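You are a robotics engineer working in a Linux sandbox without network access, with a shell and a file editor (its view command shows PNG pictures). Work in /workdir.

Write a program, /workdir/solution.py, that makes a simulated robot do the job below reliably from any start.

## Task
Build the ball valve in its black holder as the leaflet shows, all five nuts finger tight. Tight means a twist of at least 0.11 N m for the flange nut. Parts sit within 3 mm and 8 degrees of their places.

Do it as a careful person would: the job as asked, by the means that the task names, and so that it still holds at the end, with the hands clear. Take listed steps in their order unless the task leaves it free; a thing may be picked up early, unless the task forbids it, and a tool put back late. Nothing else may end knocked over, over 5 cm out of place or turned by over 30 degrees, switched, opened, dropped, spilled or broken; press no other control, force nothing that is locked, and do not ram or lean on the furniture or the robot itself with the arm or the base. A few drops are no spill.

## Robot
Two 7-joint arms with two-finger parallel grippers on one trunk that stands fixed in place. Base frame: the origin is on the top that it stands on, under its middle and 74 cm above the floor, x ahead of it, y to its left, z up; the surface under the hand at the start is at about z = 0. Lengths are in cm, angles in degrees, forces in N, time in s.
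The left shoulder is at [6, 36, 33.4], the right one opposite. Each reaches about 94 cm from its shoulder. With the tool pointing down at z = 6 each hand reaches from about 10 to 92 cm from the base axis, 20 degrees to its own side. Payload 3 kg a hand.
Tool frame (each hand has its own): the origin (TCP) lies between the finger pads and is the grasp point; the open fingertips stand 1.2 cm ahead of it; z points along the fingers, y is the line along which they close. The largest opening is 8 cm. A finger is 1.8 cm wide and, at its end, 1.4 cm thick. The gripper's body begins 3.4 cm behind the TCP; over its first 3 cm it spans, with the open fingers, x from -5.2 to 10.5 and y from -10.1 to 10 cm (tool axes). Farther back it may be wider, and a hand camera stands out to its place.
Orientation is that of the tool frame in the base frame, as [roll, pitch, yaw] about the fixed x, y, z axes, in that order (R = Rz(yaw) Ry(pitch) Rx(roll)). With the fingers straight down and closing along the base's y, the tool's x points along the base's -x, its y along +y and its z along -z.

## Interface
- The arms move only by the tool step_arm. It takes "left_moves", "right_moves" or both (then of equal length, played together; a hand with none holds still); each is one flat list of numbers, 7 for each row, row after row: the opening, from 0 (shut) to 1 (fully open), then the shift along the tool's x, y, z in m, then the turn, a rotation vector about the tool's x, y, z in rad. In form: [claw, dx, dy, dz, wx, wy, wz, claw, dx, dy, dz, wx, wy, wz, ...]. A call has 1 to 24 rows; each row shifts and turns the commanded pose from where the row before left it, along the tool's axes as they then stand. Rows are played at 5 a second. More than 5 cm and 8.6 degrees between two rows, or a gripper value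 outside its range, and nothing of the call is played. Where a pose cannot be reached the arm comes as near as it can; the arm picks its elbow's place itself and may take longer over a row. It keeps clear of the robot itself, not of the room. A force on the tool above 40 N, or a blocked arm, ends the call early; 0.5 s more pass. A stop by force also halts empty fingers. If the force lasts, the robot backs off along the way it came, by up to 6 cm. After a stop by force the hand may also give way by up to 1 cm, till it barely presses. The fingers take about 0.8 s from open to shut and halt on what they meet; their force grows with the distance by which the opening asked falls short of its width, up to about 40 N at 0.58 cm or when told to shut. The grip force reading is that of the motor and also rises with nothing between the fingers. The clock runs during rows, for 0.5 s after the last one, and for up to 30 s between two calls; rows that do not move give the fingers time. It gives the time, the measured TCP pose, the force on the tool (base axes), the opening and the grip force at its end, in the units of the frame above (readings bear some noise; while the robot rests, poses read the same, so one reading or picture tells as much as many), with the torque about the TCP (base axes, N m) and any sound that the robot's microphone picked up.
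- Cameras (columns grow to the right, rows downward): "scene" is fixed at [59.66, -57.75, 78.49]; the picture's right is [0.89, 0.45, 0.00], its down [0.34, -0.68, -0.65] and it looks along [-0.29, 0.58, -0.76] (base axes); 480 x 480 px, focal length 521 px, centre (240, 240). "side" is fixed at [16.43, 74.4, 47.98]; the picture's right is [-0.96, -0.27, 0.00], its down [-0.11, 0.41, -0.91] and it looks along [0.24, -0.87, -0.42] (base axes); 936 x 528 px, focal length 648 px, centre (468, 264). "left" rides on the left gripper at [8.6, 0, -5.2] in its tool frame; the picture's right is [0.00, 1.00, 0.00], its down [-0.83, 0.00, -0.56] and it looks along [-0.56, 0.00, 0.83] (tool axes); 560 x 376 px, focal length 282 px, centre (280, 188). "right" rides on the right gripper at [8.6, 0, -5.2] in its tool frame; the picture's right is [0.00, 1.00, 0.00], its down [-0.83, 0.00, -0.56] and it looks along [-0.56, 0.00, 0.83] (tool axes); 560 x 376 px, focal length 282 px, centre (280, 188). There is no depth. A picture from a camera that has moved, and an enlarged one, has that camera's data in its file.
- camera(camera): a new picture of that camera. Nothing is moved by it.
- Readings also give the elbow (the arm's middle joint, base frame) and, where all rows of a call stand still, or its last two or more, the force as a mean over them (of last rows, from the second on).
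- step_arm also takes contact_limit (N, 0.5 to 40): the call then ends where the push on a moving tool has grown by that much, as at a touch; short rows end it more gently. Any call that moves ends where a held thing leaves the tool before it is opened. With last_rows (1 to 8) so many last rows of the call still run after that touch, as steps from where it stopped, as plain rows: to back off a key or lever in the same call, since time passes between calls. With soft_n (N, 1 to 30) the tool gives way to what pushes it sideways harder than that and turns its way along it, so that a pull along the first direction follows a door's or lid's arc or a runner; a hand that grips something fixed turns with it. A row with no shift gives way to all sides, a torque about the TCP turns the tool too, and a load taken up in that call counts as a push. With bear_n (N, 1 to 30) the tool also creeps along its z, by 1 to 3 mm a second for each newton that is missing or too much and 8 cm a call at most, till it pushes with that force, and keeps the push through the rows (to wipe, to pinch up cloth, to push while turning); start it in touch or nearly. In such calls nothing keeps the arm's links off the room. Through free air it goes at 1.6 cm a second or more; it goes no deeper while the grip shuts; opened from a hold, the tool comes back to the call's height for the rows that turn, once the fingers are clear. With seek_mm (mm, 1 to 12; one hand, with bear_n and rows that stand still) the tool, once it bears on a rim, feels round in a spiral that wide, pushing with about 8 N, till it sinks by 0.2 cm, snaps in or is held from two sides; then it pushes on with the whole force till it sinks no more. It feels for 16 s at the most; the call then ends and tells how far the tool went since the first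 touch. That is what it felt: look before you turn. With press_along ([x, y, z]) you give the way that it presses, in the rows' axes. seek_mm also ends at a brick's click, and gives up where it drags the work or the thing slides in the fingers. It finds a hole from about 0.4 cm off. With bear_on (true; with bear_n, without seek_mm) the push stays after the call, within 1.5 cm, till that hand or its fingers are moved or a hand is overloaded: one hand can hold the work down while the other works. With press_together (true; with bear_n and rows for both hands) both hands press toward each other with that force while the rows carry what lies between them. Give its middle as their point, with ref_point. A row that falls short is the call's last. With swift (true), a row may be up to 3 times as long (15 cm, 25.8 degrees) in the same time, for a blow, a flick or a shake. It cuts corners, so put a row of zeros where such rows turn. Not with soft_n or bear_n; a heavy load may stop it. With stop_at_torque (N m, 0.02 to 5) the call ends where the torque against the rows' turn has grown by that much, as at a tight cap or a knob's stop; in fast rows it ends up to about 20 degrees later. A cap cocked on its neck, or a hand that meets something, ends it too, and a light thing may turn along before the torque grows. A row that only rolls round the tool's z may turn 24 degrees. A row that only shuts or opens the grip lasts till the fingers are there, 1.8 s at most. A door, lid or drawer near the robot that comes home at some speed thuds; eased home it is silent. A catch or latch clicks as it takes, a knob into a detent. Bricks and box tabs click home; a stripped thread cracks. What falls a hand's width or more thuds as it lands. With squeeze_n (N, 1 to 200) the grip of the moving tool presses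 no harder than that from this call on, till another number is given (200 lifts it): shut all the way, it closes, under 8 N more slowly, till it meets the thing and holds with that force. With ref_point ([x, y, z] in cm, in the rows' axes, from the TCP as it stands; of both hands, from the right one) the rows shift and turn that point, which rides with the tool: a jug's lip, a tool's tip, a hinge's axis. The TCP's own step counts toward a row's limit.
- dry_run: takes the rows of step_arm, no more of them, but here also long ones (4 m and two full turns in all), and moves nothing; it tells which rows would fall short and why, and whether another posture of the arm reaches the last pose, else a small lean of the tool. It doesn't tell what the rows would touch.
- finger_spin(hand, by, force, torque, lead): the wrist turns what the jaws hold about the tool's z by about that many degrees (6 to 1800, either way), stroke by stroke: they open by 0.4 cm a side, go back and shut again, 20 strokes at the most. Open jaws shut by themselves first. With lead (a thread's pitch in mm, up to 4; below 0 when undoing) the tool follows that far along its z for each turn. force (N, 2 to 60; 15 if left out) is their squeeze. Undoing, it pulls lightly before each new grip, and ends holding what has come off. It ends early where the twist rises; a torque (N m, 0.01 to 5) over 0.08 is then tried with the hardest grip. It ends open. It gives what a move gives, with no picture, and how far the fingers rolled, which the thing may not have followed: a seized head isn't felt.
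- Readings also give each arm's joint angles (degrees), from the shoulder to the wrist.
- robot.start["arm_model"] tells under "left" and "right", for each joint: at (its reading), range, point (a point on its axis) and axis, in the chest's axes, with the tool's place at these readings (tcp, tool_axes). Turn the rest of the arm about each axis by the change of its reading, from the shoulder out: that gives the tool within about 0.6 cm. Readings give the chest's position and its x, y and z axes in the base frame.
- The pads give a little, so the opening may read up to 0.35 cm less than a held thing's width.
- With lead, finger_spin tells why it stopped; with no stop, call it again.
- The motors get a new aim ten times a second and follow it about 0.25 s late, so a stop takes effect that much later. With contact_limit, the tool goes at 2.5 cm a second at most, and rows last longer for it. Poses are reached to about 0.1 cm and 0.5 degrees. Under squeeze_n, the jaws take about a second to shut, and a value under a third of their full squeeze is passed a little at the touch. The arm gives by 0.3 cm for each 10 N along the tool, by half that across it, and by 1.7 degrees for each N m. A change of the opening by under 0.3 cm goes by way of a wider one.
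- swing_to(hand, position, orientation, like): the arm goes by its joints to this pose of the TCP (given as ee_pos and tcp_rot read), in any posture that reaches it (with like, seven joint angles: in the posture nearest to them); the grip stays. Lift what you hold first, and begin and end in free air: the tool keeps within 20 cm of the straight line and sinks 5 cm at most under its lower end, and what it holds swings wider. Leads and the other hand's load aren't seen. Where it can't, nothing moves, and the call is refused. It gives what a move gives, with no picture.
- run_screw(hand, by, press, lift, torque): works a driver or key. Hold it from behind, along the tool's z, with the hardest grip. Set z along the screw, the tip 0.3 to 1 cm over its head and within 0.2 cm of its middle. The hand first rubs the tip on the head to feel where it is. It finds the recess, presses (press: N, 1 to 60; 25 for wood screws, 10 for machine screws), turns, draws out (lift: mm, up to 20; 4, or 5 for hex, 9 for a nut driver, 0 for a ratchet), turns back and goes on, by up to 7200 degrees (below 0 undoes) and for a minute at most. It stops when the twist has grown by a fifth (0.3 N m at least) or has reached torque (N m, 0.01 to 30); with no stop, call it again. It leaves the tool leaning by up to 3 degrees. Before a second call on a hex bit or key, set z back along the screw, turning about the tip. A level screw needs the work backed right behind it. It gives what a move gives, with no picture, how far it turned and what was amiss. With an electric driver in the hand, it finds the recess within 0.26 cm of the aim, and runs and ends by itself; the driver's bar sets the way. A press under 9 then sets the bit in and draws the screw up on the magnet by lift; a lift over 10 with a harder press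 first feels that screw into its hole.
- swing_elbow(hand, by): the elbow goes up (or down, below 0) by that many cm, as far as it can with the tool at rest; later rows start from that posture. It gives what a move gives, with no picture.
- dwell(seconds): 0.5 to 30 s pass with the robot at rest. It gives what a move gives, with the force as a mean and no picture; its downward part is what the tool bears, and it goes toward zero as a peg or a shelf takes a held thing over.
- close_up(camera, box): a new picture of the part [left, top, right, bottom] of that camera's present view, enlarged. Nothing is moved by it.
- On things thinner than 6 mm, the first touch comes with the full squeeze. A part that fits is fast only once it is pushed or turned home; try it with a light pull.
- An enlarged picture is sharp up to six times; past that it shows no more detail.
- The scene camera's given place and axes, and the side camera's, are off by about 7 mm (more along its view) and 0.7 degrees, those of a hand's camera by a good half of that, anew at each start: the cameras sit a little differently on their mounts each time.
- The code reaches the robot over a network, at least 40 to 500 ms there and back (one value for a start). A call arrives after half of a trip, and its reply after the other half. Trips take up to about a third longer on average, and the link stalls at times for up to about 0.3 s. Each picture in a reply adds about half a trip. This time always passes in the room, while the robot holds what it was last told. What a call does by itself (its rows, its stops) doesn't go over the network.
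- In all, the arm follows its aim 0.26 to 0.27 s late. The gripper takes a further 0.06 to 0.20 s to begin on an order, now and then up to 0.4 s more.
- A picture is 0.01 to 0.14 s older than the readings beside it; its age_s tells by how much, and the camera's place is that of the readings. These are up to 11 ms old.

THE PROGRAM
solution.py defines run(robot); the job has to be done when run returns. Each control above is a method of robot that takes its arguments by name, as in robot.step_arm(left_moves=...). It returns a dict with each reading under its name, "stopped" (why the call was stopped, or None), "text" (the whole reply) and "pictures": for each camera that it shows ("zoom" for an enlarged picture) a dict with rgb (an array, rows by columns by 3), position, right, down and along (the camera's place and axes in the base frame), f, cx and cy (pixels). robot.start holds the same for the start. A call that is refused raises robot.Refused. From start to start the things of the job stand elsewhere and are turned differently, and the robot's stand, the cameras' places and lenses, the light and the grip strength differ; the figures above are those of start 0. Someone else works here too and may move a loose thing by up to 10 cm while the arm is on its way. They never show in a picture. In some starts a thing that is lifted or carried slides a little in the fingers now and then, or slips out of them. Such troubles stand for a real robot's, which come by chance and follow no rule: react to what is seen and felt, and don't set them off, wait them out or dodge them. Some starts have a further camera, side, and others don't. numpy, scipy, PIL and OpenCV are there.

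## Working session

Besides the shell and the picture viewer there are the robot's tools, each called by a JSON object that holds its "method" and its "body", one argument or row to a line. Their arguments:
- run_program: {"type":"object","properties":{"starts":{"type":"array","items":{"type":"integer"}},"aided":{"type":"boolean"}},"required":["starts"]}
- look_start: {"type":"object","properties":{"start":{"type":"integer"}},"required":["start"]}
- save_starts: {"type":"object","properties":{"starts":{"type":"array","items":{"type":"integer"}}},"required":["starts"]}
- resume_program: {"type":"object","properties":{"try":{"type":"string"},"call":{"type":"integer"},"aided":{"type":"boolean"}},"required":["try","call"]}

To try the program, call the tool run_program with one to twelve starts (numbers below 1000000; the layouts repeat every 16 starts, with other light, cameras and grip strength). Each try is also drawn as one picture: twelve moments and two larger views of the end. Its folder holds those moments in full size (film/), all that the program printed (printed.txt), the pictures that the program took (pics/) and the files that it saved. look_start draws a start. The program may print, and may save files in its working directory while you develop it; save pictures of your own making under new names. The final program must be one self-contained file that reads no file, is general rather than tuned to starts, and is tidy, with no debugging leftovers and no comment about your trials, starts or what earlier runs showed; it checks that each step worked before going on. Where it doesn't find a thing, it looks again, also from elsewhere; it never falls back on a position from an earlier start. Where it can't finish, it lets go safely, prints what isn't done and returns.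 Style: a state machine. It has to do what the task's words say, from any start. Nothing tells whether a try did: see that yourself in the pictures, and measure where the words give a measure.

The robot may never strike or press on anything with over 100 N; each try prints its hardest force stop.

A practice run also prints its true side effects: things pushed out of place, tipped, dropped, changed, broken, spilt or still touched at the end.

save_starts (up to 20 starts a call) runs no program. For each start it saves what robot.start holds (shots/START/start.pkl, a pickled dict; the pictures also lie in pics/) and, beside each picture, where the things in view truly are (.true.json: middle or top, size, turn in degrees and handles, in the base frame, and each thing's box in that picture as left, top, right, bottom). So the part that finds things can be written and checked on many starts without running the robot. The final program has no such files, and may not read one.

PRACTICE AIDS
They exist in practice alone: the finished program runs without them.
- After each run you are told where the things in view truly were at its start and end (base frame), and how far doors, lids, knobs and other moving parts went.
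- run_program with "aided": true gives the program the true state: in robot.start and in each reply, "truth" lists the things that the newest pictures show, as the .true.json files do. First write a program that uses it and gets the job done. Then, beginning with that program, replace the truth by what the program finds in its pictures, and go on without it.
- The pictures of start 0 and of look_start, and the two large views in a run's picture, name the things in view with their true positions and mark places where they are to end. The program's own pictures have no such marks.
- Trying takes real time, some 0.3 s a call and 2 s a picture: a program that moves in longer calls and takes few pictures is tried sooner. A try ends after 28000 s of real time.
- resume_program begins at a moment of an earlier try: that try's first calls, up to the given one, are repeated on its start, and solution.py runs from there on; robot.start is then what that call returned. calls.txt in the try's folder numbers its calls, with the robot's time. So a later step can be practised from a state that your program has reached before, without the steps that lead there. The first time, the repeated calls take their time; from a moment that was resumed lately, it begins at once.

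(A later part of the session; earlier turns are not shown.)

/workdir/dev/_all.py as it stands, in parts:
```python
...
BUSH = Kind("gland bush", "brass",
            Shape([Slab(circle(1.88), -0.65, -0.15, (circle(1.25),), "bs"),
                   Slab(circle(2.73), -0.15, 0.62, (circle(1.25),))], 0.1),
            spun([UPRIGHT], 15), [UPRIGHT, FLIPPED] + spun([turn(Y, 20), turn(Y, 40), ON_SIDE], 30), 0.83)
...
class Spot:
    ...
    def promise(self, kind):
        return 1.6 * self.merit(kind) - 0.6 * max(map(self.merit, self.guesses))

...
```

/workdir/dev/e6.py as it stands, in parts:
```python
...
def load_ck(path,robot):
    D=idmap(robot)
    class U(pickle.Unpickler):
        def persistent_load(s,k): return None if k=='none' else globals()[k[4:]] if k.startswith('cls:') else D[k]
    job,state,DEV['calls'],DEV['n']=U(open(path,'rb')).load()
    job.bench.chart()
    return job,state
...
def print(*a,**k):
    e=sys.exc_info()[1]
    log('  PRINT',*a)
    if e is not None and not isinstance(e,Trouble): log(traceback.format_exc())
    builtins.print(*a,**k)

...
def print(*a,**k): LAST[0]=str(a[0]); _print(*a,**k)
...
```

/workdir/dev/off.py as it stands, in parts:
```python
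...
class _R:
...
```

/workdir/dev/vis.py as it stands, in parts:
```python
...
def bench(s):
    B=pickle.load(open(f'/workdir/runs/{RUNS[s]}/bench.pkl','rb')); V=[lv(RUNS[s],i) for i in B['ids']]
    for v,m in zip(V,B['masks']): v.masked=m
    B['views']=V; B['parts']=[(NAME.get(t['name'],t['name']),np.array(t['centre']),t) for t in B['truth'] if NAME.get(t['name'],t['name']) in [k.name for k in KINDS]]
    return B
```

```bash
cd /workdir; cat src/l_job.py | sed -n 300,600p
```

```text
            raise Trouble("the lever had to be set straight")
        self.withdraw()
        print("The valve is built.")

    def give_up(self):
        """Lay down what is held, take the hands away and say what is left."""
        for action in (self.free_lever, self.put_down, self.lower_and_release, self.withdraw):
            if self.held is not None or action in (self.free_lever, self.withdraw):
                    action()
        left = ["the stud nuts' last tightening"] * bool(self.doubtful) + [step.kind.name for step in self.todo]
        print("Not done:", ", ".join(left or ["setting the lever along the pipe"]))

    # ------------------------------------------------------------ places

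    @property
    def ball(self):
        return self.bench.built[BALL.shape][0]

    def stem_yaw(self):
        return wrap(yaw_of(self.ball) - yaw_of(self.bench.holder), 180)

    def goal(self, height):
        """The pose that the part should have at this height above its place."""
        holder, step = self.bench.holder, self.step
        pose = shift(z=height) @ holder @ step.place
        if not step.on_stem:
            return pose
        along = min(step.kind.lowest(pose), STEM_TOP) - self.ball[2, 3]
        lean = (apply(self.ball, along * Z) - holder[:3, 3]) * [1, 1, 0]
        return frame(lean * (np.clip((height - 2.5) / 2, 0, 1) if step.kind is BONNET else 1)) @ pose

    def goals(self):
        return Goals(self.goal(0) @ np.array(self.kind.twins), np.zeros(len(self.kind.twins)), self.step.release)

    def tool(self, height):
        return self.goal(height) @ self.twin @ inverse(self.held)

    def height(self, part):
        return (apply(part, self.kind.focus) - apply(self.goal(0), self.kind.focus))[2]

    def is_in(self):
        return self.height(self.arm.pose @ self.held) < self.step.release + 0.15

    def ways_to_pick(self, part, terrain):
        """Lists of ways to pick the part, each with the state that follows; firm grips come first."""
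        bench, kind = self.bench, self.kind
        poses = part @ np.array(kind.twins)
        rests = functools.cache(lambda: bench.resting_places(kind, part, bench.arms_for(part[:3, 3])[0], terrain))
        for fine, least_bite in ((False, 0.6), (True, 0.6), (False, 0.35)):
            grips = grips_of(kind, fine)
            yield plan(bench, [grip for grip in grips if grip.exact], poses, least_bite, self.goals(), terrain), self.carry
            yield plan(bench, grips, poses, least_bite, rests(), terrain), self.put_down

    def prospect(self, part, terrain):
        """How hard it would be to take the part from this pose."""
        return next((k + options[0].cost for k, (options, _) in enumerate(self.ways_to_pick(part, terrain)) if options), 20)

    def ways_to_lay(self, terrain):
        """Lists of ways to lay the held part down.  On its side, it matters how it can be taken from there."""
        def cost(option):
            return option.cost + (self.prospect(option.part, terrain) if tilt_of(option.part) > 60 else 0)

        for anyhow in (False, True):
            rests = self.bench.resting_places(self.kind, self.arm.pose @ self.held, self.arm, terrain, anyhow)
            options = place_options(self.grip, self.held, rests, terrain)
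            options = diverse(reachable(self.arm, cheapest(options, 150), 6), 6)
            yield sorted(options, key=cost) if options and tilt_of(options[0].part) > 60 else options

    # ------------------------------------------------------------ moves

    def approach(self, options, *points):
        """Go to hover over the first of the options that an arm really reaches."""
        for option in options:
            self.bench.use(option.arm, option.tool[:3, 3], *points)
            self.arm, self.grip = option.arm, option.grip
            if self.arm.get_above(option.raised, option.joints):
                self.arm.claw = min(option.opening, WIDE_OPEN)
                if not self.arm.move(shift(z=HOVER) @ option.raised):
                    return option
        return None

    def close_on(self, reach, part):
        arm = self.arm
        tool = shift(z=reach.lift) @ part @ inverse(reach.part) @ reach.tool
        arm.sink_to(tool)
        if arm.pose[2, 3] > tool[2, 3] + 0.3:
            raise Trouble("the fingers met something")
        if reach.grip.thin and reach.lift:  # the tips have to brush what the part lies on
            arm.move(shift(z=-0.15) @ arm.aim)
        arm.set_opening(0)
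        if abs(arm.opening - reach.grip.width + 0.1) > 0.3:
            arm.set_opening(reach.opening)
            raise Trouble("the grip missed")
        self.held = reach.grip.centred(inverse(arm.pose) @ part)

    def haul(self, *poses, **options):
        """Move with the part in hand."""
        stopped = self.arm.move(*poses, **options)
        self.check_grip()
        return stopped

    def straighten(self):
        """Set a part that sits askew on the valve square to its place, and take it off."""
        part, self.placed = self.arm.pose @ self.held, None
        self.twin = min(self.kind.twins, key=lambda twin: angle_of(inverse(self.goal(0) @ twin) @ part))
        height = self.height(part) + self.kind.reach * np.sin(np.radians(tilt_of(part)))
        if tilt_of(part) > 30:  # it merely hangs on the top of a stud or of the stem
            self.draw_off(frame(unit(part[:3, 2] + Z) * 2) @ self.arm.aim)
        else:
            self.draw_off(self.tool(height + 0.1), self.tool(height + 2))

    def draw_off(self, *poses):
        """Lift the part from the valve.  The housing lies loose in its holder, so a part that jams is let go."""
        if self.haul(*poses, step=0.3, turn_step=2, contact_limit=7):
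            self.arm.move(shift(z=-0.4) @ self.arm.aim, step=0.15, contact_limit=10)
            self.placed = self.arm.pose @ self.held
            self.let_go(self.grip.width + 0.8)
            raise Trouble("it jams")

    def check_grip(self):
        if self.arm.opening < 0.3:
            point = self.arm.pose[:3, 3]
            self.let_go(self.grip.width + 0.8)
            self.bench.survey_round(point, self.kind)
            raise Trouble("it slipped out")

    def bring(self, options, rise, terrain):
        """Carry the part to hover over the first of the options in reach, by a low way if any of them has one."""
        for low, option in itertools.product((True, False), options):
            hover = rise @ option.tool
            self.bench.use(self.arm, hover[:3, 3])
            if low:
                ways = self.low_ways(hover, option.joints, terrain)
                way = next((way for way in ways[:3] if self.arm.can_move(*way, option.raised)), None)
                arrived = way and not self.haul(*way)
            else:
                arrived = self.arm.get_above(option.raised, option.joints)
                self.check_grip()
            if arrived and not self.haul(hover):
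                return option
        return None

    def low_ways(self, goal, joints, terrain):
        """Ways to above the goal that are no higher than they have to be, the lowest first.  Some first step aside."""
        arm, chain, ways = self.arm, self.arm.chain, []
        load = apply(self.held, np.vstack([self.kind.shape.hull, self.kind.shape.rims[0]]))
        asides = np.array([frame(12 * heading) @ arm.aim for heading in headings(8)])
        postures, reached = chain.solve(asides, np.tile(arm.joints, (len(asides), 1)))
        end = chain.solve(goal[None], joints[None])[0][0]
        for via, count in [(arm.joints, 0)] + [(posture, 16) for posture in postures[reached]]:
            way = chain.forward(np.vstack([np.linspace(arm.joints, via, count, False), np.linspace(via, end, 61)]))[0]
            way[0], way[-1] = arm.aim, goal
            floors = way[:, 2, 3, None] - np.minimum(terrain.hand_gaps(way, self.grip.width), terrain.gaps(way, load))
            tight = (floors[:, 2] > CRUISE) | (np.arange(len(way)) < min(count, 3))
            leeway = max(2, 0.4 * self.kind.reach)  # long parts may swing
            needed = ndimage.maximum_filter1d(np.where(tight, floors[:, 0], floors[:, 2]) + leeway, 9)
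            needed[0], needed[-1] = max(needed[0], way[0, 2, 3]), max(needed[-1], goal[2, 3])
            heights = np.maximum.accumulate(needed)
            if heights[-1] < CRUISE + 5:
                ways.append((heights[-1] + heights.mean() + count / 4, list(map(at_height, way[::4], heights[::4]))))
        return [way for _, way in sorted(ways, key=lambda entry: entry[0])]

    def let_go(self, opening):
        self.arm.set_opening(opening)
        self.held = None

    def lower_and_release(self):
        gap = self.bench.terrain().gaps(self.arm.aim[None], apply(self.held, self.kind.shape.hull))[0, 0]
        self.arm.move(shift(z=0.2 - gap) @ self.arm.aim, step=0.25, contact_limit=4)
        self.let_go(self.grip.width + 1)

    def withdraw(self):
        for arm in sorted(self.bench.arms, key=lambda arm: arm is not self.bench.active):
            if arm.parked is None:
                arm.park(arm.base + 50 * X)

    def swivel(self, degrees):
        """Turn the hand about the stem."""
        holder = self.bench.holder
        turns = [holder @ turn(Z, part) @ inverse(holder) for part in np.linspace(0, degrees, 2 + int(abs(degrees) / 4))]
        if self.arm.move(*[change @ self.arm.aim for change in turns[1:]], step=0.7, turn_step=4):
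            raise Trouble("the stem does not turn")

    def fork_lever(self, yaw):
        """Set the fingers loosely round the lever's end, which must stay free to rise, and turn it along the pipe."""
        bench = self.bench
        reach = self.approach(steadying_options(bench, bench.holder @ lever_place(yaw, SAGS[1])))
        if reach is None:
            raise Trouble("the lever cannot be held")
        self.arm.steadying = True
        if self.arm.sink_to(reach.tool):
            raise Trouble("the fingers met the lever")
        self.arm.set_opening(reach.grip.width + 0.25)
        self.swivel(LEVER_YAW - yaw)
        bench.built[LEVER.shape] = [bench.holder @ lever_place(LEVER_YAW, SAGS[1])]
        bench.chart()

    def free_lever(self):
        for arm in self.bench.arms:
            if arm.steadying:
                self.bench.use(arm, arm.pose[:3, 3])
                arm.set_opening(arm.claw + 2)
                arm.steadying = False
                self.bench.chart()
                arm.move(shift(z=HOVER) @ arm.aim, step=1.5)

    def fasten(self, nut, home):
        reach = self.approach(spin_options(self.bench, nut, home))
        if reach is None:
            raise Trouble("the fingers cannot get at the nut")
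        spanner = Spanner(self.bench, reach, nut)
        spanner.fasten()
        return spanner

    # ------------------------------------------------------------ measuring

    def measure_held(self):
        """See whether the part has slid or tipped between the fingers; follow it and say so if it has."""
        kind, tool = self.kind, self.arm.pose
        before = tool @ self.held
        view = self.bench.close_view(self.arm, apply(before, kind.focus) - 0.4 * Z, min(2 * kind.reach + 3, 12))
        after = slid(kind, before, apply(before, self.grip.centre), tool[:3, 1], view)
        if kind is BALL:  # its cup hides which way its bore runs
            worths = [best_fit(kind, [after @ turn(Z, yaw)], [view], (0.05, 0.05, 0.05, 1, 1, 3))[1] for yaw in (0, 90)]
            after = after @ turn(Z, 90) if worths[1] > max(worths[0] + 0.04, 0.7) else after
        if after is before or apply(inverse(tool) @ after, kind.shape.hull)[:, 2].min() > FINGERTIP:
            return False
        self.held = inverse(tool) @ after
        if support(kind.shape, after, [view], 0.06) < 0.7 * kind.clarity:
            raise Trouble("it has shifted in the fingers")
        return True

    def measure_stem(self, views):
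        """Follow the ball, which is free to turn and to lean a little."""
        bench = self.bench
        if BALL.shape in bench.built:
            load = [] if self.held is None else [(self.kind.shape, self.arm.pose @ self.held)]
            upright = bench.holder @ shift(z=4) @ turn(Z, self.stem_yaw())
            spread = (0.03, 0.03, 0.02, 1.5, 1.5, 0 if self.squared else 3 if BONNET.shape in bench.built else 15)
            clear = [view.without(BALL.shape, load) for view in views]
            bench.built[BALL.shape] = [fit(BALL.shape, self.ball, clear, spread, (0.2, 0.12, 0.07, 0.05, 0.04), upright)]

    def measure_lever(self):
        """Look at the lever on the stem and return its turn from the pipe."""
        bench, views = self.bench, []
        middle = apply(bench.holder @ lever_place(), -2 * X)
        for arm in [bench.active] * 2 + [bench.other(bench.active)] * 2:
            if view := bench.look(arm, middle, 17, views):
                views.append(bench.blocked(view).without(LEVER.shape))
            if len(views) > 1:
                poses = [bench.holder @ lever_place(yaw, sag) for yaw in np.arange(-45, 46, 1.5) for sag in SAGS]
                found = [pose for _, pose in search(LEVER.shape, poses, views, grid(0, 1), LEVER.grain)[:3]]
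                lever, worth = best_fit(LEVER, found, views, (0.1, 0.15, 0.15, 1, 2, 1))
                if worth > 0.7:
                    bench.built[LEVER.shape] = [lever]
                    return yaw_of(inverse(bench.holder) @ lever)
        raise Trouble("the lever is not to be seen")

    def seek_placed(self, views):
        """The pose of the part that has been let go, at home unless it is plainly higher, and its merit."""
        kind, goal = self.kind, self.goal(0)
        poses = [goal @ turn(Z, yaw) for yaw in (range(0, 60, 10) if kind is NUT else [0])]
        if kind is LEVER:
            poses = [goal @ inverse(lever_place()) @ lever_place(yaw, sag) for yaw in range(-9, 10, 3) for sag in SAGS]
        offsets = grid(0.1, 0.1, np.arange(0, self.step.entry + 0.5, 0.1))
        low, high = ([pose for _, pose in search(kind.shape, poses, views, each, kind.grain)[:2]]
                     for each in (grid(0, 1), offsets))
        home = best_fit(kind, low, views, (0.05, 0.05, 0.04, 1, 1, 3))
        elsewhere = best_fit(kind, high, views, (0.05, 0.05, 0.15, 3, 3, 6))
        best = elsewhere if elsewhere[1] > home[1] + 0.08 else home
        if best[1] < 0.75 and len(views) > 2:
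            askew = [goal @ frame(kind.focus) @ turn(axis, tilt) @ turn(Z, yaw) @ shift(*-np.array(kind.focus))
                     for tilt in (7, 14, 21, 28, 38, 50) for axis in headings(12) for yaw in (0, 20, 40)[:1 + 2 * (kind is NUT)]]
            offsets = grid(0.4, 0.2, np.arange(0.2, self.step.entry + 1, 0.2))
            found = [pose for _, pose in search(kind.shape, askew, views, offsets, 1.5 * kind.grain)[:4]]
            tipped = best_fit(kind, found, views, (0.2, 0.2, 0.2, 5, 5, 6))
            best = tipped if tipped[1] > max(best[1] + 0.15, 0.75) else best
        return best


def run(robot):
    Job(robot).run()
```

```bash
cd /workdir; cat src/j_grips.py
```

```text
# ---------------------------------------------------------------- grips

FINGERTIP = 1.2
HOVER = 4.5
PUSHES = (6, 10)  # how far a part that is hemmed in may be pushed
STROKE = 60.0  # degrees that a nut is turned between two grips


@dataclass
class Pinch:
    """Where a part may be taken between the fingers, in the part's own frame."""
    centre: tuple
    width: float
    face: tuple  # half the level length and half the height of the faces that the pads meet
    depth: float  # how far the fingertips should reach past the centre
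    slants: tuple  # pitches of the hand about the line along which the fingers close
    yaws: tuple = (0,)
    rolls: tuple = (0,)  # tilts of that line against the part
    asides: tuple = (0,)  # shifts of the hand across its pads
    cost: float = 0.0
    exact: bool = True  # if not, the part may shift as the pads close, and has to be laid down and taken anew
    endwise: bool = False  # the fingers close along the part's axis


def toppled(centre, diameter, face, height, yaws=(0,)):
    """The pinches for a small round part that lies on its side or upside down."""
    return [Pinch(centre, diameter, face, 0.4, STEEP, yaws, asides=either_way(0, 0.4), cost=0.5, exact=False),
            Pinch((0, 0, 0), height, (0.4, 0.4 * diameter), 0.5, either_way(0, 15), yaws, either_way(0, 10),
                  cost=0.8, exact=False, endwise=True)]


LEVEL, LEANING = either_way(0, 4, 8, 12, 20), either_way(0, 10, 20, 30, 40)
STEEP = either_way(48, 56, 64, 72, 82, 100, 120, 135, 143)
ALL_ROUND = tuple(range(0, 180, 15))
PINCHES = {
    SEAT: [Pinch((0, 0, 1.5), 0.62, (1.2, 0.38), 0.6, LEANING, (90,)),
           Pinch((0, 0, 0.9), 3.8, (0.3, 0.5), 0.5, STEEP, cost=0.5, exact=False)],
    BALL: [Pinch((0, 0, 7.0), 0.81, (0.4, 0.45), 0.2, LEANING, (0, 90)),
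           Pinch((0, 0, 5.4), 1.19, (0, 0.5), 0.5, either_way(35, 48, 56, 64, 72), ALL_ROUND, cost=0.8),
           Pinch((0, 0, 3.4), 1.19, (0, 0.5), 0.6, either_way(64, 82, 100), ALL_ROUND, cost=0.8, exact=False)],
    THRUST_WASHER: [Pinch((0, 0, 0), 2.2, (0, 0.135), 0.45, LEVEL)],
    GASKET: [*[Pinch((x, 0, 0), 5.6, (0.5, 0.1), 0.5, LEVEL, rolls=rolls, cost=cost, exact=0 in rolls)
               for x, cost in ((3.0, 0), (2.4, 0.3), (1.5, 0.6), (0, 1))
               for rolls in (either_way(0, 3), either_way(6, 8, 10.5))],
             *[Pinch(centre, width, (0.7, 0.1), 0.6, LEVEL, (yaw,), either_way(0, 10), cost=0.5, exact=False)
               for centre, width, yaw in (((3.37, 0, 0), 2.25, 90), ((0, 2.38, 0), 0.85, 0), ((1.1, 2.38, 0), 0.85, 0))]],
    BONNET: [Pinch((0, 0, 1.65), 2.8, (0, 0.6), 0.25, LEANING, ALL_ROUND)],
    NUT: [Pinch((0, 0, 0.05), 1.3, (0.35, 0.5), 0.25, LEANING),
          Pinch((0, 0, 0.05), 1.5, (0, 0.5), 0.25, LEANING, (30,), cost=0.5),
          *toppled((0, 0, -0.55), 1.66, (0, 0), 1.18, (0, 30))],
    PACKING_RING: [Pinch((0, 0, 0), 2.0, (0, 0.37), 0.22, LEANING), *toppled((0, 0, 0), 2.0, (0, 0.37), 0.76)],
    BUSH: [Pinch((0, 0, 0.25), 2.73, (0, 0.37), 0.3, LEANING), *toppled((0, 0, 0.25), 2.73, (0, 0.37), 1.28)],
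    LEVER: [Pinch((x, 0, 0), 1.93, (0.9, 0.26), 0.6, LEANING, (yaw,), rolls, cost=cost, exact=rolls == (0,))
            for x, yaw, cost in ((-2.8, 0, 0), (-1.6, 0, 0.5), (0, 0, 1), (-2.8, 180, 2))
            for rolls in ((0,), either_way(12, 22, 32))],
    STEEL_WASHER: [Pinch((0, 0, 0), 2.15, (0, 0.1), 0.3, LEVEL)],
}


class Grip:
    """One pinch with one attitude of the hand.  tool is the hand's pose in the part's frame."""

    def __init__(self, kind, pinch, yaw, slant, roll=0, aside=0):
        self.width, self.centre, self.exact = pinch.width, np.array(pinch.centre, float), pinch.exact
        self.cost = pinch.cost + abs(slant) / 90 + abs(roll) / 30 + abs(aside) / 2
        self.thin = 0 < pinch.face[1] < 0.15
        self.full_bite = np.clip(2 * pinch.face[1], 0.35, 0.6) if pinch.face[1] else 0.45
        level = frame(pinch.centre) @ turn(Z, yaw) @ turn(X, 90 * pinch.endwise)
        self.faces = apply(level, [[(a * pinch.face[0], side * pinch.width / 2, b * pinch.face[1])
                                    for a in (-1, 0, 1) for b in np.linspace(-1, 1, 7)] for side in (1, -1)])
        steep = pinch.slants not in (LEANING, LEVEL)
        depth = pinch.depth + pinch.width / 2 * abs(np.sin(np.radians(roll)))
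        aside += 0 if steep else 0.4 * np.clip(slant / 30, -1, 1)
        self.tool = level @ turn(X, roll) @ pointing(0, slant) @ shift(aside, 0, depth - FINGERTIP)
        away = -self.tool[:3, 2] if steep else level[:3, 2]
        opening = pinch.width * (1 + abs(roll) / 100) + 0.1
        fingers = Shape(finger_blocks(opening), 5.0)
        for _ in range(30):
            deeper = frame(-0.1 * away) @ self.tool
            if max(fingers.depth(apply(inverse(deeper), kind.shape.rims[0])).max(),
                   kind.shape.depth(apply(deeper, finger_points(opening))).max()) < 0:
                break
            self.tool = frame(0.05 * away) @ self.tool

    def bite(self, held):
        """How deep the faces lie between the pads, as a share of a full bite.  held: the part in the tool's frame."""
        x, _, z = np.moveaxis(apply(held, self.faces), -1, 0)
        return min(np.minimum(0.9 - np.abs(x), FINGERTIP - z).max(1).min() / self.full_bite, 1.0)

    def centred(self, held):
        """The part's pose in the tool's frame once the pads have closed on it."""
        centre = apply(held, self.centre)
        squared = align(held[:3, :3] @ self.tool[:3, 1], Y)
        return frame(centre * [1, 0, 1]) @ squared @ frame(-centre) @ held


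@functools.cache
def grips_of(kind, fine=False):
    """All grips for a kind of part, or the exact ones in finer steps for a part that is hemmed in."""
    grips = []
    for pinch in PINCHES[kind]:
        yaws, slants = pinch.yaws, pinch.slants
        if fine:
            slants = np.interp(np.arange(3 * len(slants) - 2) / 3, range(len(slants)), slants) if pinch.exact else ()
            yaws = yaws if pinch.face[0] or len(yaws) > 1 else np.add(yaws, (-5, 0, 5))
        grips += [Grip(kind, pinch, *way) for way in itertools.product(yaws, slants, pinch.rolls, pinch.asides)]
    return [grip for grip in grips if grip.bite(inverse(grip.tool)) > 0.35]


@dataclass(eq=False)
class Reach:
    """A pose of the tool for picking or placing, and the pose of the part that goes with it."""
    tool: np.ndarray
    part: np.ndarray
    cost: float
    lift: float  # how much higher the hand has to stay so as to touch nothing
    grip: Grip
    opening: float
    arm: Arm = None
    joints: np.ndarray = None

    @property
    def raised(self):
        return shift(z=self.lift) @ self.tool

    @property
    def held(self):
        return inverse(self.raised) @ self.part

    def like(self, other):
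        return self.arm is other.arm and angle_between(self.tool[:3, 2], other.tool[:3, 2]) < 15 \
            and angle_of(inverse(self.tool) @ other.tool) < 50 and distance(self.tool, other.tool) < 8


def lean_cost(tools):
    return np.degrees(np.arccos(np.clip(-tools[:, 2, 2], -1, 1))) / 70


def pick_options(grip, poses, least_bite, terrain):
    """The ways to close this grip on a part; poses are all the same to the eye."""
    tools = poses @ grip.tool
    usable = (tools[:, 2, 2] < -0.6) & (np.abs(tools[:, 2, 1]) < 0.6)
    poses, tools, found = poses[usable], tools[usable], {}
    for spare, extra in ((0.6, 0.4), (1.4, 0.0)) if usable.any() else ():
        gaps = terrain.hand_gaps(tools, grip.width, grip.width + spare)
        lifts = np.maximum((-0.07 if grip.thin else 0.08) - gaps[:, 0], 0)
        costs = grip.cost + extra + lean_cost(tools) + (gaps[:, 1:] + lifts[:, None] < -0.02) @ [0.6, 0.2]
        for k, (pose, tool, lift, cost) in enumerate(zip(poses, tools, lifts, costs)):
            option = Reach(tool, pose, cost, lift, grip, grip.width + spare)
            bite = grip.bite(option.held)
            option.cost += 2.5 * (1 - bite)
            if bite > least_bite and (k not in found or option.cost < found[k].cost):
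                found[k] = option
    return list(found.values())


def place_options(grip, held, goals, terrain):
    """The ways to bring the held part to one of the goals, or to just above it."""
    tools = goals.poses @ inverse(held)
    usable = (tools[:, 2, 2] < -0.3) & (np.abs(tools[:, 2, 1]) < 0.6)
    poses, tools = goals.poses[usable], tools[usable]
    if not usable.any():
        return []
    lifts = np.maximum(0.1 - terrain.hand_gaps(tools, grip.width, grip.width + 0.8), 0)
    tight = lifts[:, 1] > goals.drop
    chosen = np.where(tight, lifts[:, 0], lifts[:, 1])
    costs = 0.4 * tight + 0.15 * (lifts[:, 2] > goals.drop) + 0.6 * chosen / goals.drop + 0.5 * lean_cost(tools)
    return [Reach(tool, pose, cost, lift, grip, grip.width + 0.8)
            for tool, pose, cost, lift in zip(tools, poses, costs + goals.costs[usable], chosen) if lift <= goals.drop]


def reachable(arm, options, above):
    """Those of the options that the arm reaches, also from so far above, with their postures; the best first."""
    if not options:
        return []
    tools = np.array([option.raised for option in options])
    joints, margins = arm.postures(np.concatenate([tools, shift(z=above) @ tools]))
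    joints, margins = joints[:len(tools)], margins.reshape(2, -1).min(0)
    costs = 0.06 * np.maximum(18 - margins, 0) + 0.06 * np.abs(joints - arm.joints).max(1)
    found = [replace(option, cost=option.cost + cost, arm=arm, joints=posture)
             for option, cost, posture, margin in zip(options, costs, joints, margins) if margin > 4]
    return cheapest(found)


def cheapest(options, count=None):
    return sorted(options, key=lambda option: option.cost)[:count]


def diverse(options, count):
    """The best options, passing over those that are much like a better one."""
    chosen = []
    for option in cheapest(options):
        if len(chosen) < count and not any(option.like(other) for other in chosen):
            chosen.append(option)
    return chosen


def plan(bench, grips, poses, least_bite, goals, terrain):
    """Ways to pick a part from which the same arm can bring it to one of the goals, the best first."""
    choices, plans = [], []
    for grip in grips:
        picks = cheapest(pick_options(grip, poses, least_bite, terrain))
        places = cheapest(place_options(grip, picks[0].held, goals, terrain), 40) if picks else []
        if places:
            choices.append((picks[0].cost + places[0].cost, picks, places))
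    for least, picks, places in sorted(choices, key=lambda choice: choice[0]):
        if plans and least > cheapest(plans)[0].cost + (-0.2 if len(diverse(plans, 6)) == 6 else 1.0):
            break
        for arm in bench.arms:
            starts = reachable(arm, picks, 10)
            ends = reachable(arm, places, 8) if starts else []
            for start in starts if ends else []:
                onward = min(end.cost + 0.08 * np.abs(end.joints - start.joints).max() for end in ends)
                plans.append(replace(start, cost=start.cost + onward + bench.awkwardness(arm, start.part[:3, 3])))
    return diverse(plans, 6)


def push_options(bench, spot, terrain):
    """For each open way, the best pose from which the shut fingers can push a part along it, and where that ends."""
    kind, middle, hemmed, options = spot.kind, spot.pose[:3, 3], bench.terrain(), []
    hull, floor = apply(spot.pose, kind.shape.hull), kind.lowest(spot.pose)
    level = floor + np.clip(middle[2] - floor - 0.2, 0, 0.4) - 0.03
    for way, length in itertools.product(headings(16), PUSHES):
        slides = np.array([frame(along * way) for along in np.linspace(0, length, length + 1)])
        if terrain.gaps(slides[1:] @ spot.pose, kind.shape.hull)[:, 0].min() < -0.1:
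            continue
        pushes, across = [], np.cross(Z, way)
        for side, skew, pitch in itertools.product(range(0, 360, 90), either_way(0, 18), (0, -15, -27, 15, 30, 45)):
            attitude = align(X, way) @ pointing(side + skew, pitch)
            fingers = apply(attitude, finger_points(0.002))
            fingers = fingers[fingers[:, 2] < fingers[:, 2].min() + hull[:, 2].max() - floor]
            back = np.max(fingers @ way) - np.min((hull - middle) @ way) + 0.4
            for aside in (0, 0.6, -0.6):
                origin = (middle - back * way + (aside - np.median(fingers @ across)) * across) * [1, 1, 0]
                tool = frame(origin + (level - fingers[:, 2].min()) * Z) @ attitude
                if hemmed.hand_gaps(tool[None], 0.002)[0, 0] > -0.08:
                    gaps = terrain.hand_gaps(slides[::2] @ tool, 0.002).min(0)
                    cost = abs(pitch) / 60 + abs(skew) / 40 + abs(aside) + 0.3 * (gaps[1:] < -0.08).sum() + length / 10
                    pushes += [Reach(tool, slides[-1] @ spot.pose, cost, 0.0, grips_of(kind)[0], 0.0)] * int(gaps[0] > -0.08)
        options += free_options(bench, cheapest(pushes, 30), middle)[:1]
    return options


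def free_options(bench, options, point):
    """The options that an arm which is not steadying the lever reaches, the best first."""
    return cheapest([replace(option, cost=option.cost + bench.awkwardness(arm, point))
                     for arm in bench.arms if not arm.steadying for option in reachable(arm, options, 10)])


def spin_options(bench, nut, home):
    """Upright poses of the hand round a nut that is home, from which it can roll half a stroke either way."""
    grip, terrain, options = cheapest(grips_of(NUT))[0], bench.terrain(without=NUT.shape), []
    rolls = np.array([turn(Z, roll) for roll in np.linspace(-0.6, 0.7, 7) * STROKE])
    for yaw in range(0, 360, 10):
        tool = home @ turn(Z, yaw) @ grip.tool
        gaps = terrain.hand_gaps(tool @ rolls, 1.3, 2.1).min(0)
        if gaps[0] > 0:
            behind_stem = angle_between(tool[:2, 0], (bench.holder - home)[:2, 3]) < 45 and home[2, 3] < 10
            cost = (gaps[1:] < 0) @ [1.0, 0.3] + 0.4 * behind_stem
            options.append(Reach(tool, home, cost, max(nut[2, 3] - home[2, 3], 0), grip, 2.1))
    return diverse([option for option in free_options(bench, options, nut[:3, 3])
                    if option.arm.chain.margin(option.joints, 6) > STROKE], 4)


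def squaring_options(bench, ball):
    """Ways to take the square of the stem, above the gland bush."""
    terrain, options = bench.terrain(without=BALL.shape), []
    for yaw, slant in itertools.product(range(0, 360, 90), either_way(0, 10, 20)):
        grip = Grip(BALL, PINCHES[BALL][0], yaw, slant)
        lift = max(0.15 - terrain.hand_gaps(ball[None] @ grip.tool, 0.8, 2.4)[0, 0], 0)
        if lift < 0.4:
            options.append(Reach(ball @ grip.tool, ball, grip.cost + lift, lift, grip, 2.4))
    return diverse(free_options(bench, options, ball[:3, 3]), 4)


def steadying_options(bench, lever):
    """Ways to set the fingers as a fork round the lever's end, which leave room for the other hand above the stem."""
    terrain, options = bench.terrain(without=LEVER.shape), []
    for (yaw, side), slant, skew in itertools.product(((0, 1), (180, -1)), (25, 35, 45, 55, 65), either_way(0, 15, 25)):
        width = 1.93 + 2.3 * np.tan(np.radians(abs(skew))) / np.cos(np.radians(slant))
        grip = Grip(LEVER, Pinch((2.7, 0, 0), width, (0.9, 0.26), 1.2, ()), yaw + skew, side * slant)
        if terrain.hand_gaps(lever[None] @ grip.tool, width + 2)[0, 2] > 0:
            cost = abs(slant - 55) / 30 + abs(skew) / 20 + 0.5 * (side > 0)
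            options.append(Reach(lever @ grip.tool, lever, cost, 0.0, grip, width + 2))
    return reachable(max(bench.arms, key=lambda arm: arm.base @ lever[:3, 0]), options, 12)[:8]
```

```bash
cd /workdir; cat dev/off.py | head -50; ls runs/030_start80 | grep ck | tail -30; grep -n -E "DROP|SKIP|^\[[0-9]+ [0-9]+s\] [a-z ]+: " runs/030_start80/log.txt | cut -c1-200 | tail -40
```

```text
# offline access to checkpoints: exec this, then job,state=ck(run,name)
exec(open('/workdir/dev/vis.py').read())
import io,os,traceback
DEV=dict(calls=0,n=0)
def log(*a): print(*a)
_s=open('/workdir/dev/e4.py').read(); exec(_s[:_s.index('def truths(')])
class _R:
    class Refused(Exception): pass
def ck(run,name):
    f=sorted(glob.glob(f'/workdir/runs/{run}/ck{name}*.pkl'))[0]
    return load_ck(f,_R())
def lw(run,i,job=None):
    v=lv(run,i); v.masked[:]=0; v.blockers.append((Shape(finger_blocks(v.raw['opening']),5.0),v.raw['tool']))
    return job.bench.blocked(v) if job else v
ck1054_find.pkl
ck1142_pick.pkl
ck1154_carry.pkl
ck1158_insert.pkl
ck1163_check.pkl
ck1170_find.pkl
ck1194_find.pkl
ck1194_pick.pkl
ck1198_find.pkl
ck1198_pick.pkl
ck1198_push.pkl
ck1202_find.pkl
ck1202_pick.pkl
ck1202_push.pkl
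ck1206_find.pkl
ck1206_pick.pkl
ck1206_push.pkl
ck1210_find.pkl
ck1210_pick.pkl
ck1210_push.pkl
ck1214_find.pkl
ck1214_pick.pkl
ck1214_push.pkl
ck1218_find.pkl
ck1218_pick.pkl
ck1218_push.pkl
ck1222_find.pkl
ck1222_finish.pkl
ck1222_pick.pkl
ck1222_push.pkl
31:[136 239s]   DROP seat at [-11.1   -1.29   7.22] yaw -0.3 tilt 0.4
134:[370 755s]   DROP ball at [-14.77   9.27  14.91] yaw 60.0 tilt 73.5
164:[433 870s]   DROP thrust washer at [-8.17  1.69 10.77] yaw 47.4 tilt 0.6
213:[537 1070s]   DROP gasket at [-15.69   8.29   5.28] yaw 3.4 tilt 0.5
246:[603 1167s]   DROP bonnet at [12.04 -9.09  6.57] yaw -173.5 tilt 2.9
294:[696 1315s]   DROP nut at [5.84 7.16 5.03] yaw 82.1 tilt 0.7
348:[769 1458s]   DROP nut at [ 5.95  1.68 16.78] yaw -177.8 tilt 0.3
864:[909 1784s]   SKIP nut
890:[960 1869s]   DROP gland bush at [ 3.31 -1.1  15.84] yaw -62.1 tilt 0.5
3641:[980 1905s]   SKIP gland bush
3653:[1011 1984s]   DROP lever at [21.16  0.08  6.09] yaw -9.0 tilt 3.7
3815:[1222 2420s]   SKIP nut
```

```bash
cd /workdir; export OMP_NUM_THREADS=1; ls runs/030_start80 | grep -E "ck08[5-9]|ck09"; python3 - <<'E'
exec(open('/workdir/dev/off.py').read())
import glob
f=sorted(glob.glob('runs/030_start80/ck0980*'))
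print(f)
j,_=load_ck(f[0],_R())
for s in j.bench.spots:
    pr=s.promise(BUSH)
    if pr>0.2: print(np.round(s.point,1),{k.name:round(v[1],2) for k,v in s.guesses.items()},pr)
E
grep -n "def support" -A28 src/d_vision.py
```

```text
ck0868_find.pkl
ck0868_pick.pkl
ck0872_find.pkl
ck0872_pick.pkl
ck0892_find.pkl
ck0896_pick.pkl
ck0896_push.pkl
ck0904_find.pkl
ck0909_find.pkl
ck0909_pick.pkl
ck0913_pick.pkl
ck0926_carry.pkl
ck0930_insert.pkl
ck0936_check.pkl
ck0940_find.pkl
ck0947_pick.pkl
ck0958_carry.pkl
ck0980_find.pkl
ck0980_square_up.pkl
ck0990_find.pkl
ck0995_pick.pkl
['runs/030_start80/ck0980_find.pkl', 'runs/030_start80/ck0980_square_up.pkl']
[ 47.2 -37.1   1.2] {'nut': -0.69, 'steel washer': -0.86} 0.4148136690612552
[ 24.9 -37.    1.2] {'nut': -0.73, 'steel washer': -0.92} 0.4375424976627738
[24.9 39.   1.2] {'nut': -0.61, 'steel washer': -0.99} 0.36675616078892026
[ 30.  -33.5   1.2] {'steel washer': -0.61} 0.3645020699287873
[ 44.6 -27.6   1.2] {'steel washer': -0.79} 0.4761692677271983
[ 37.8 -29.3   1.2] {'steel washer': -0.91} 0.543816965818891
[42.2 25.4  1.2] {'steel washer': -0.42} 0.24925725971084925
[38.  30.4  1.2] {'steel washer': -0.54} 0.3259369480820317
[38.  25.2  1.2] {'steel washer': -0.48} 0.2888095146393347
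216:def support(shape, pose, views, slack=0.04, along=None):
217-    """The share of the shape's visible edges that the views bear out.
218-
219-    With along, each edge counts by how much a shift in that direction would move it.
220-    """
221-    borne, total = 0.0, 5.0 if along is None else 1.0
222-    for view in views:
223-        points, pixels, normals = view.model_edges(shape, pose)
224-        if len(points) >= 5:
225-            scale = view.scale(pose[:3, 3])
226-            limit = max(1.0, slack * scale)
227-            offsets, worth = view.match(pixels, normals, 2 * limit + 1)
228-            counts = np.ones(len(points)) if along is None else (view.sensitivity(points, normals) @ along / scale) ** 2
229-            borne += counts @ (np.minimum(2.5 * worth, 1) * np.exp(-(offsets / limit) ** 4 / 2))
230-            total += counts.sum()
231-    return float(borne / total)
232-
233-
```

```bash
cd /workdir; awk 'NR>=348 && NR<=640' runs/030_start80/log.txt | grep -v -E "head pan|^ +\[|step_arm|close_up" | cut -c1-220 | head -120
```

```text
[769 1458s]   DROP nut at [ 5.95  1.68 16.78] yaw -177.8 tilt 0.3
[771 1461s]   shut -> 0.00 G 30 [0.3, -0.5, -0.1]
[783 1477s]   survey 145 nut0.95(36,3) glan1.14(25,-19) leve1.13(24,-0) pack0.99(-1,9) pack0.99(-1,9) nut1.38(9,7) nut0.78(4,8)
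[791 1497s]   valve v219 pack0.85[-0.7  8.8  1.2] pack0.92[-1.2  9.   1.2] nut1.38[8.5 7.2 1.2] nut0.78[3.9 8.4 1.2] nut1.23[8.6 7.2 0.5] nut1.23[8.6 7.2 0.5] | nut [-3.5 -1.9  8.8] y-30 t0; nut [3.5 1.9 8.8] y-88 t0; nu
[791 1497s]   PRINT nut: it slipped out
[791 1497s] RECOVER nut cpu 529 real 2206 rss 340
[791 1497s] FIND nut cpu 529 real 2206 rss 340
[795 1533s]   examine nut True [220, 221] [8.55 7.23 0.48] yaw 97.4 tilt 180.0 {'nut': 1.3} | nut [8.6 7.2 0.6] y126 t180
[795 1533s] PICK nut cpu 532 real 2227 rss 340
[795 1533s]   approach 0 None
[795 1533s]   approach 0 None
[795 1533s]   approach 0 None
[795 1533s]   approach 0 None
[795 1533s]   approach 0 None
[795 1533s]   approach 0 None
[795 1533s]   PRINT nut: it cannot be reached
[795 1533s] RECOVER nut cpu 533 real 2227 rss 340
[795 1533s] FIND nut cpu 533 real 2227 rss 340
[801 1546s]   examine nut True [222, 223] [36.08  3.27  1.4 ] yaw 161.2 tilt 0.0 {'nut': 1.24} | nut [36.1  3.2  1.4] y71 t0
[801 1546s] PICK nut cpu 536 real 2241 rss 340
[804 1554s]   approach 6 #0 right cost 1.7 lean 10 yaw 11 lift 0.00 w 1.30
[809 1560s]   shut -> 1.24 G 38 [0.3, 0.2, 0.1]
[809 1560s]   gripped 1.24 refit [ 0.01 -0.03 -0.06] err [ 0.03 -0.02  0.03] F [0.3, 0.2, 0.1]
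[812 1562s]   held v225 same [-0.17  0.    0.97] open 1.24 | [-0.   0.   0.9]
[812 1562s] CARRY nut cpu 537 real 2257 rss 340
[816 1568s]   held v226 same [-0.17  0.    0.97] open 1.24 | [-3.6 -2.   2.2] [-0.1 -0.   0.8]
[816 1568s] INSERT nut cpu 538 real 2266 rss 340
[819 1574s]   in h 0.99 off [-0.   -0.04] F [-0.2, 0.7, -0.7] T [-0.02, -0.02, -0.01]
[819 1574s]   in h 0.99 off [-0.   -0.04] F [-0.2, 0.7, -0.7] T [-0.02, -0.02, -0.01]
[820 1575s] CHECK nut cpu 538 real 2274 rss 340
[824 1578s]   stem [227, 228] top [ 0.11 -0.08 13.15] yaw 0.3 | ball [ 0.  -0.   7.4] y0 t0
[824 1578s]   placed [227, 228] [ 3.55 -1.99  8.84] yaw 1.6 tilt 3.6 h 0.86 merit 1.30 | nut [ 3.5 -1.9  8.8] y90 t0
[824 1578s] SCREW nut cpu 538 real 2277 rss 340
[824 1578s] TICK_OFF nut cpu 538 real 2277 rss 340
[824 1578s] FIND nut cpu 539 real 2277 rss 340
[829 1584s]   examine nut True [229, 230] [8.55 7.17 0.51] yaw 96.8 tilt 180.0 {'nut': 1.19} | nut [8.6 7.2 0.6] y126 t180
[829 1584s] PICK nut cpu 541 real 2286 rss 340
[829 1584s]   approach 0 None
[829 1584s]   approach 0 None
[829 1584s]   approach 0 None
[829 1584s]   approach 0 None
[829 1584s]   approach 0 None
[829 1584s]   approach 0 None
[829 1584s]   PRINT nut: it cannot be reached
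[829 1584s] RECOVER nut cpu 542 real 2287 rss 340
[829 1584s] FIND nut cpu 542 real 2287 rss 340
[833 1592s]   examine nut True [231, 232] [3.86 8.62 0.72] yaw 176.6 tilt 101.0 {'nut': 1.16} | nut [3.8 8.6 0.8] y6 t101
[833 1592s] PICK nut cpu 545 real 2297 rss 340
[833 1592s]   approach 0 None
[833 1592s]   approach 0 None
[833 1592s]   approach 0 None
[833 1592s]   approach 0 None
[833 1592s]   approach 0 None
[833 1592s]   approach 0 None
[833 1592s]   PRINT nut: it cannot be reached
[833 1592s] RECOVER nut cpu 545 real 2297 rss 340
[833 1592s] FIND nut cpu 545 real 2297 rss 340
[837 1601s]   examine nut True [233, 234] [8.59 7.21 0.52] yaw 95.2 tilt 180.0 {'nut': 1.03} | nut [8.6 7.2 0.6] y126 t180
[837 1601s] PICK nut cpu 548 real 2309 rss 340
[837 1601s]   approach 0 None
[837 1601s]   approach 0 None
[837 1601s]   approach 0 None
[837 1601s]   approach 0 None
[837 1601s]   approach 0 None
[837 1601s]   approach 0 None
[837 1601s] PUSH nut cpu 549 real 2310 rss 340
[840 1612s]   approach 1 #0 right cost 2.0 lean 15 yaw 5 lift 0.00 w 1.30
[845 1619s]   PRINT nut: it had to be pushed clear
[845 1619s] RECOVER nut cpu 551 real 2324 rss 345
[845 1619s] FIND nut cpu 551 real 2324 rss 345
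[850 1626s]   examine nut False [235, 236] [ 6.29 12.75  0.52] yaw 90.0 tilt 0.0 {'nut': 0.23} | 
[856 1638s]   survey 145 glan1.14(25,-19) leve1.13(24,-0) leve1.31(24,-0) nut1.29(8,8) pack1.13(-1,9) nut0.78(4,8) nut0.84(13,11)
[864 1654s]   valve v242 nut1.29[8.4 7.8 1.2] pack0.90[-1.   9.1  1.2] nut0.78[3.7 8.5 1.2] nut1.19[8.5 7.9 0.4] ?0.68[-1.1  8.8  0.8] | nut [-3.5 -1.9  8.8] y-30 t0; nut [3.5 1.9 8.8] y-88 t0; nut [3.8 8.6 0.8] y6 t101;
[868 1690s]   examine nut True [243, 244] [8.51 7.88 0.48] yaw 37.0 tilt 180.0 {'nut': 1.34} | nut [8.5 7.9 0.6] y125 t180
[868 1690s] PICK nut cpu 639 real 2484 rss 345
[868 1690s]   approach 0 None
[868 1690s]   approach 0 None
[868 1690s]   approach 0 None
[868 1690s]   approach 0 None
[868 1690s]   approach 0 None
[868 1690s]   approach 0 None
[868 1690s]   PRINT nut: it cannot be reached
[868 1690s] RECOVER nut cpu 639 real 2484 rss 345
[868 1690s] FIND nut cpu 639 real 2484 rss 345
[872 1697s]   examine nut True [245, 246] [3.81 8.66 0.7 ] yaw -161.9 tilt 101.0 {'nut': 1.21} | nut [3.8 8.6 0.8] y6 t101
[872 1697s] PICK nut cpu 643 real 2492 rss 345
[872 1697s]   approach 0 None
[872 1697s]   approach 0 None
[872 1697s]   approach 0 None
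[872 1697s]   approach 0 None
[872 1697s]   approach 0 None
[872 1697s]   approach 0 None
[872 1697s]   PRINT nut: it cannot be reached
[872 1697s] RECOVER nut cpu 643 real 2493 rss 345
[872 1697s] FIND nut cpu 643 real 2493 rss 345
[880 1718s]   examine nut False [247, 248, 249] [12.73 10.99  1.2 ] yaw 90.0 tilt 0.0 {'nut': 0.46} | 
[886 1736s]   examine nut False [250, 251, 252] [-1.13  8.99  0.34] yaw 90.0 tilt 0.0 {'packin': 1.02} | packin [-1.1  9.   0.4] y-60 t0
[892 1752s]   examine nut False [253, 254, 255] [ 13.11 -10.93   1.2 ] yaw 90.0 tilt 0.0 {'nut': 0.59} | 
[892 1752s]   PRINT nut: Kind(name='nut', colour='steel', shape=<<run_path>.Shape object at 0x7ff78330fd80>, twins=[array([[1., 0., 0., 0.],
[892 1752s] Traceback (most recent call last):
  File "solution.py", line 2101, in advance
    state = state()
  File "solution.py", line 2135, in find
    self.spot = self.bench.find(self.kind, self.passed if others else [])
                ~~~~~~~~~~~~~~~^^^^^^^^^^^^^^^^^^^^^^^^^^^^^^^^^^^^^^^^^^
```

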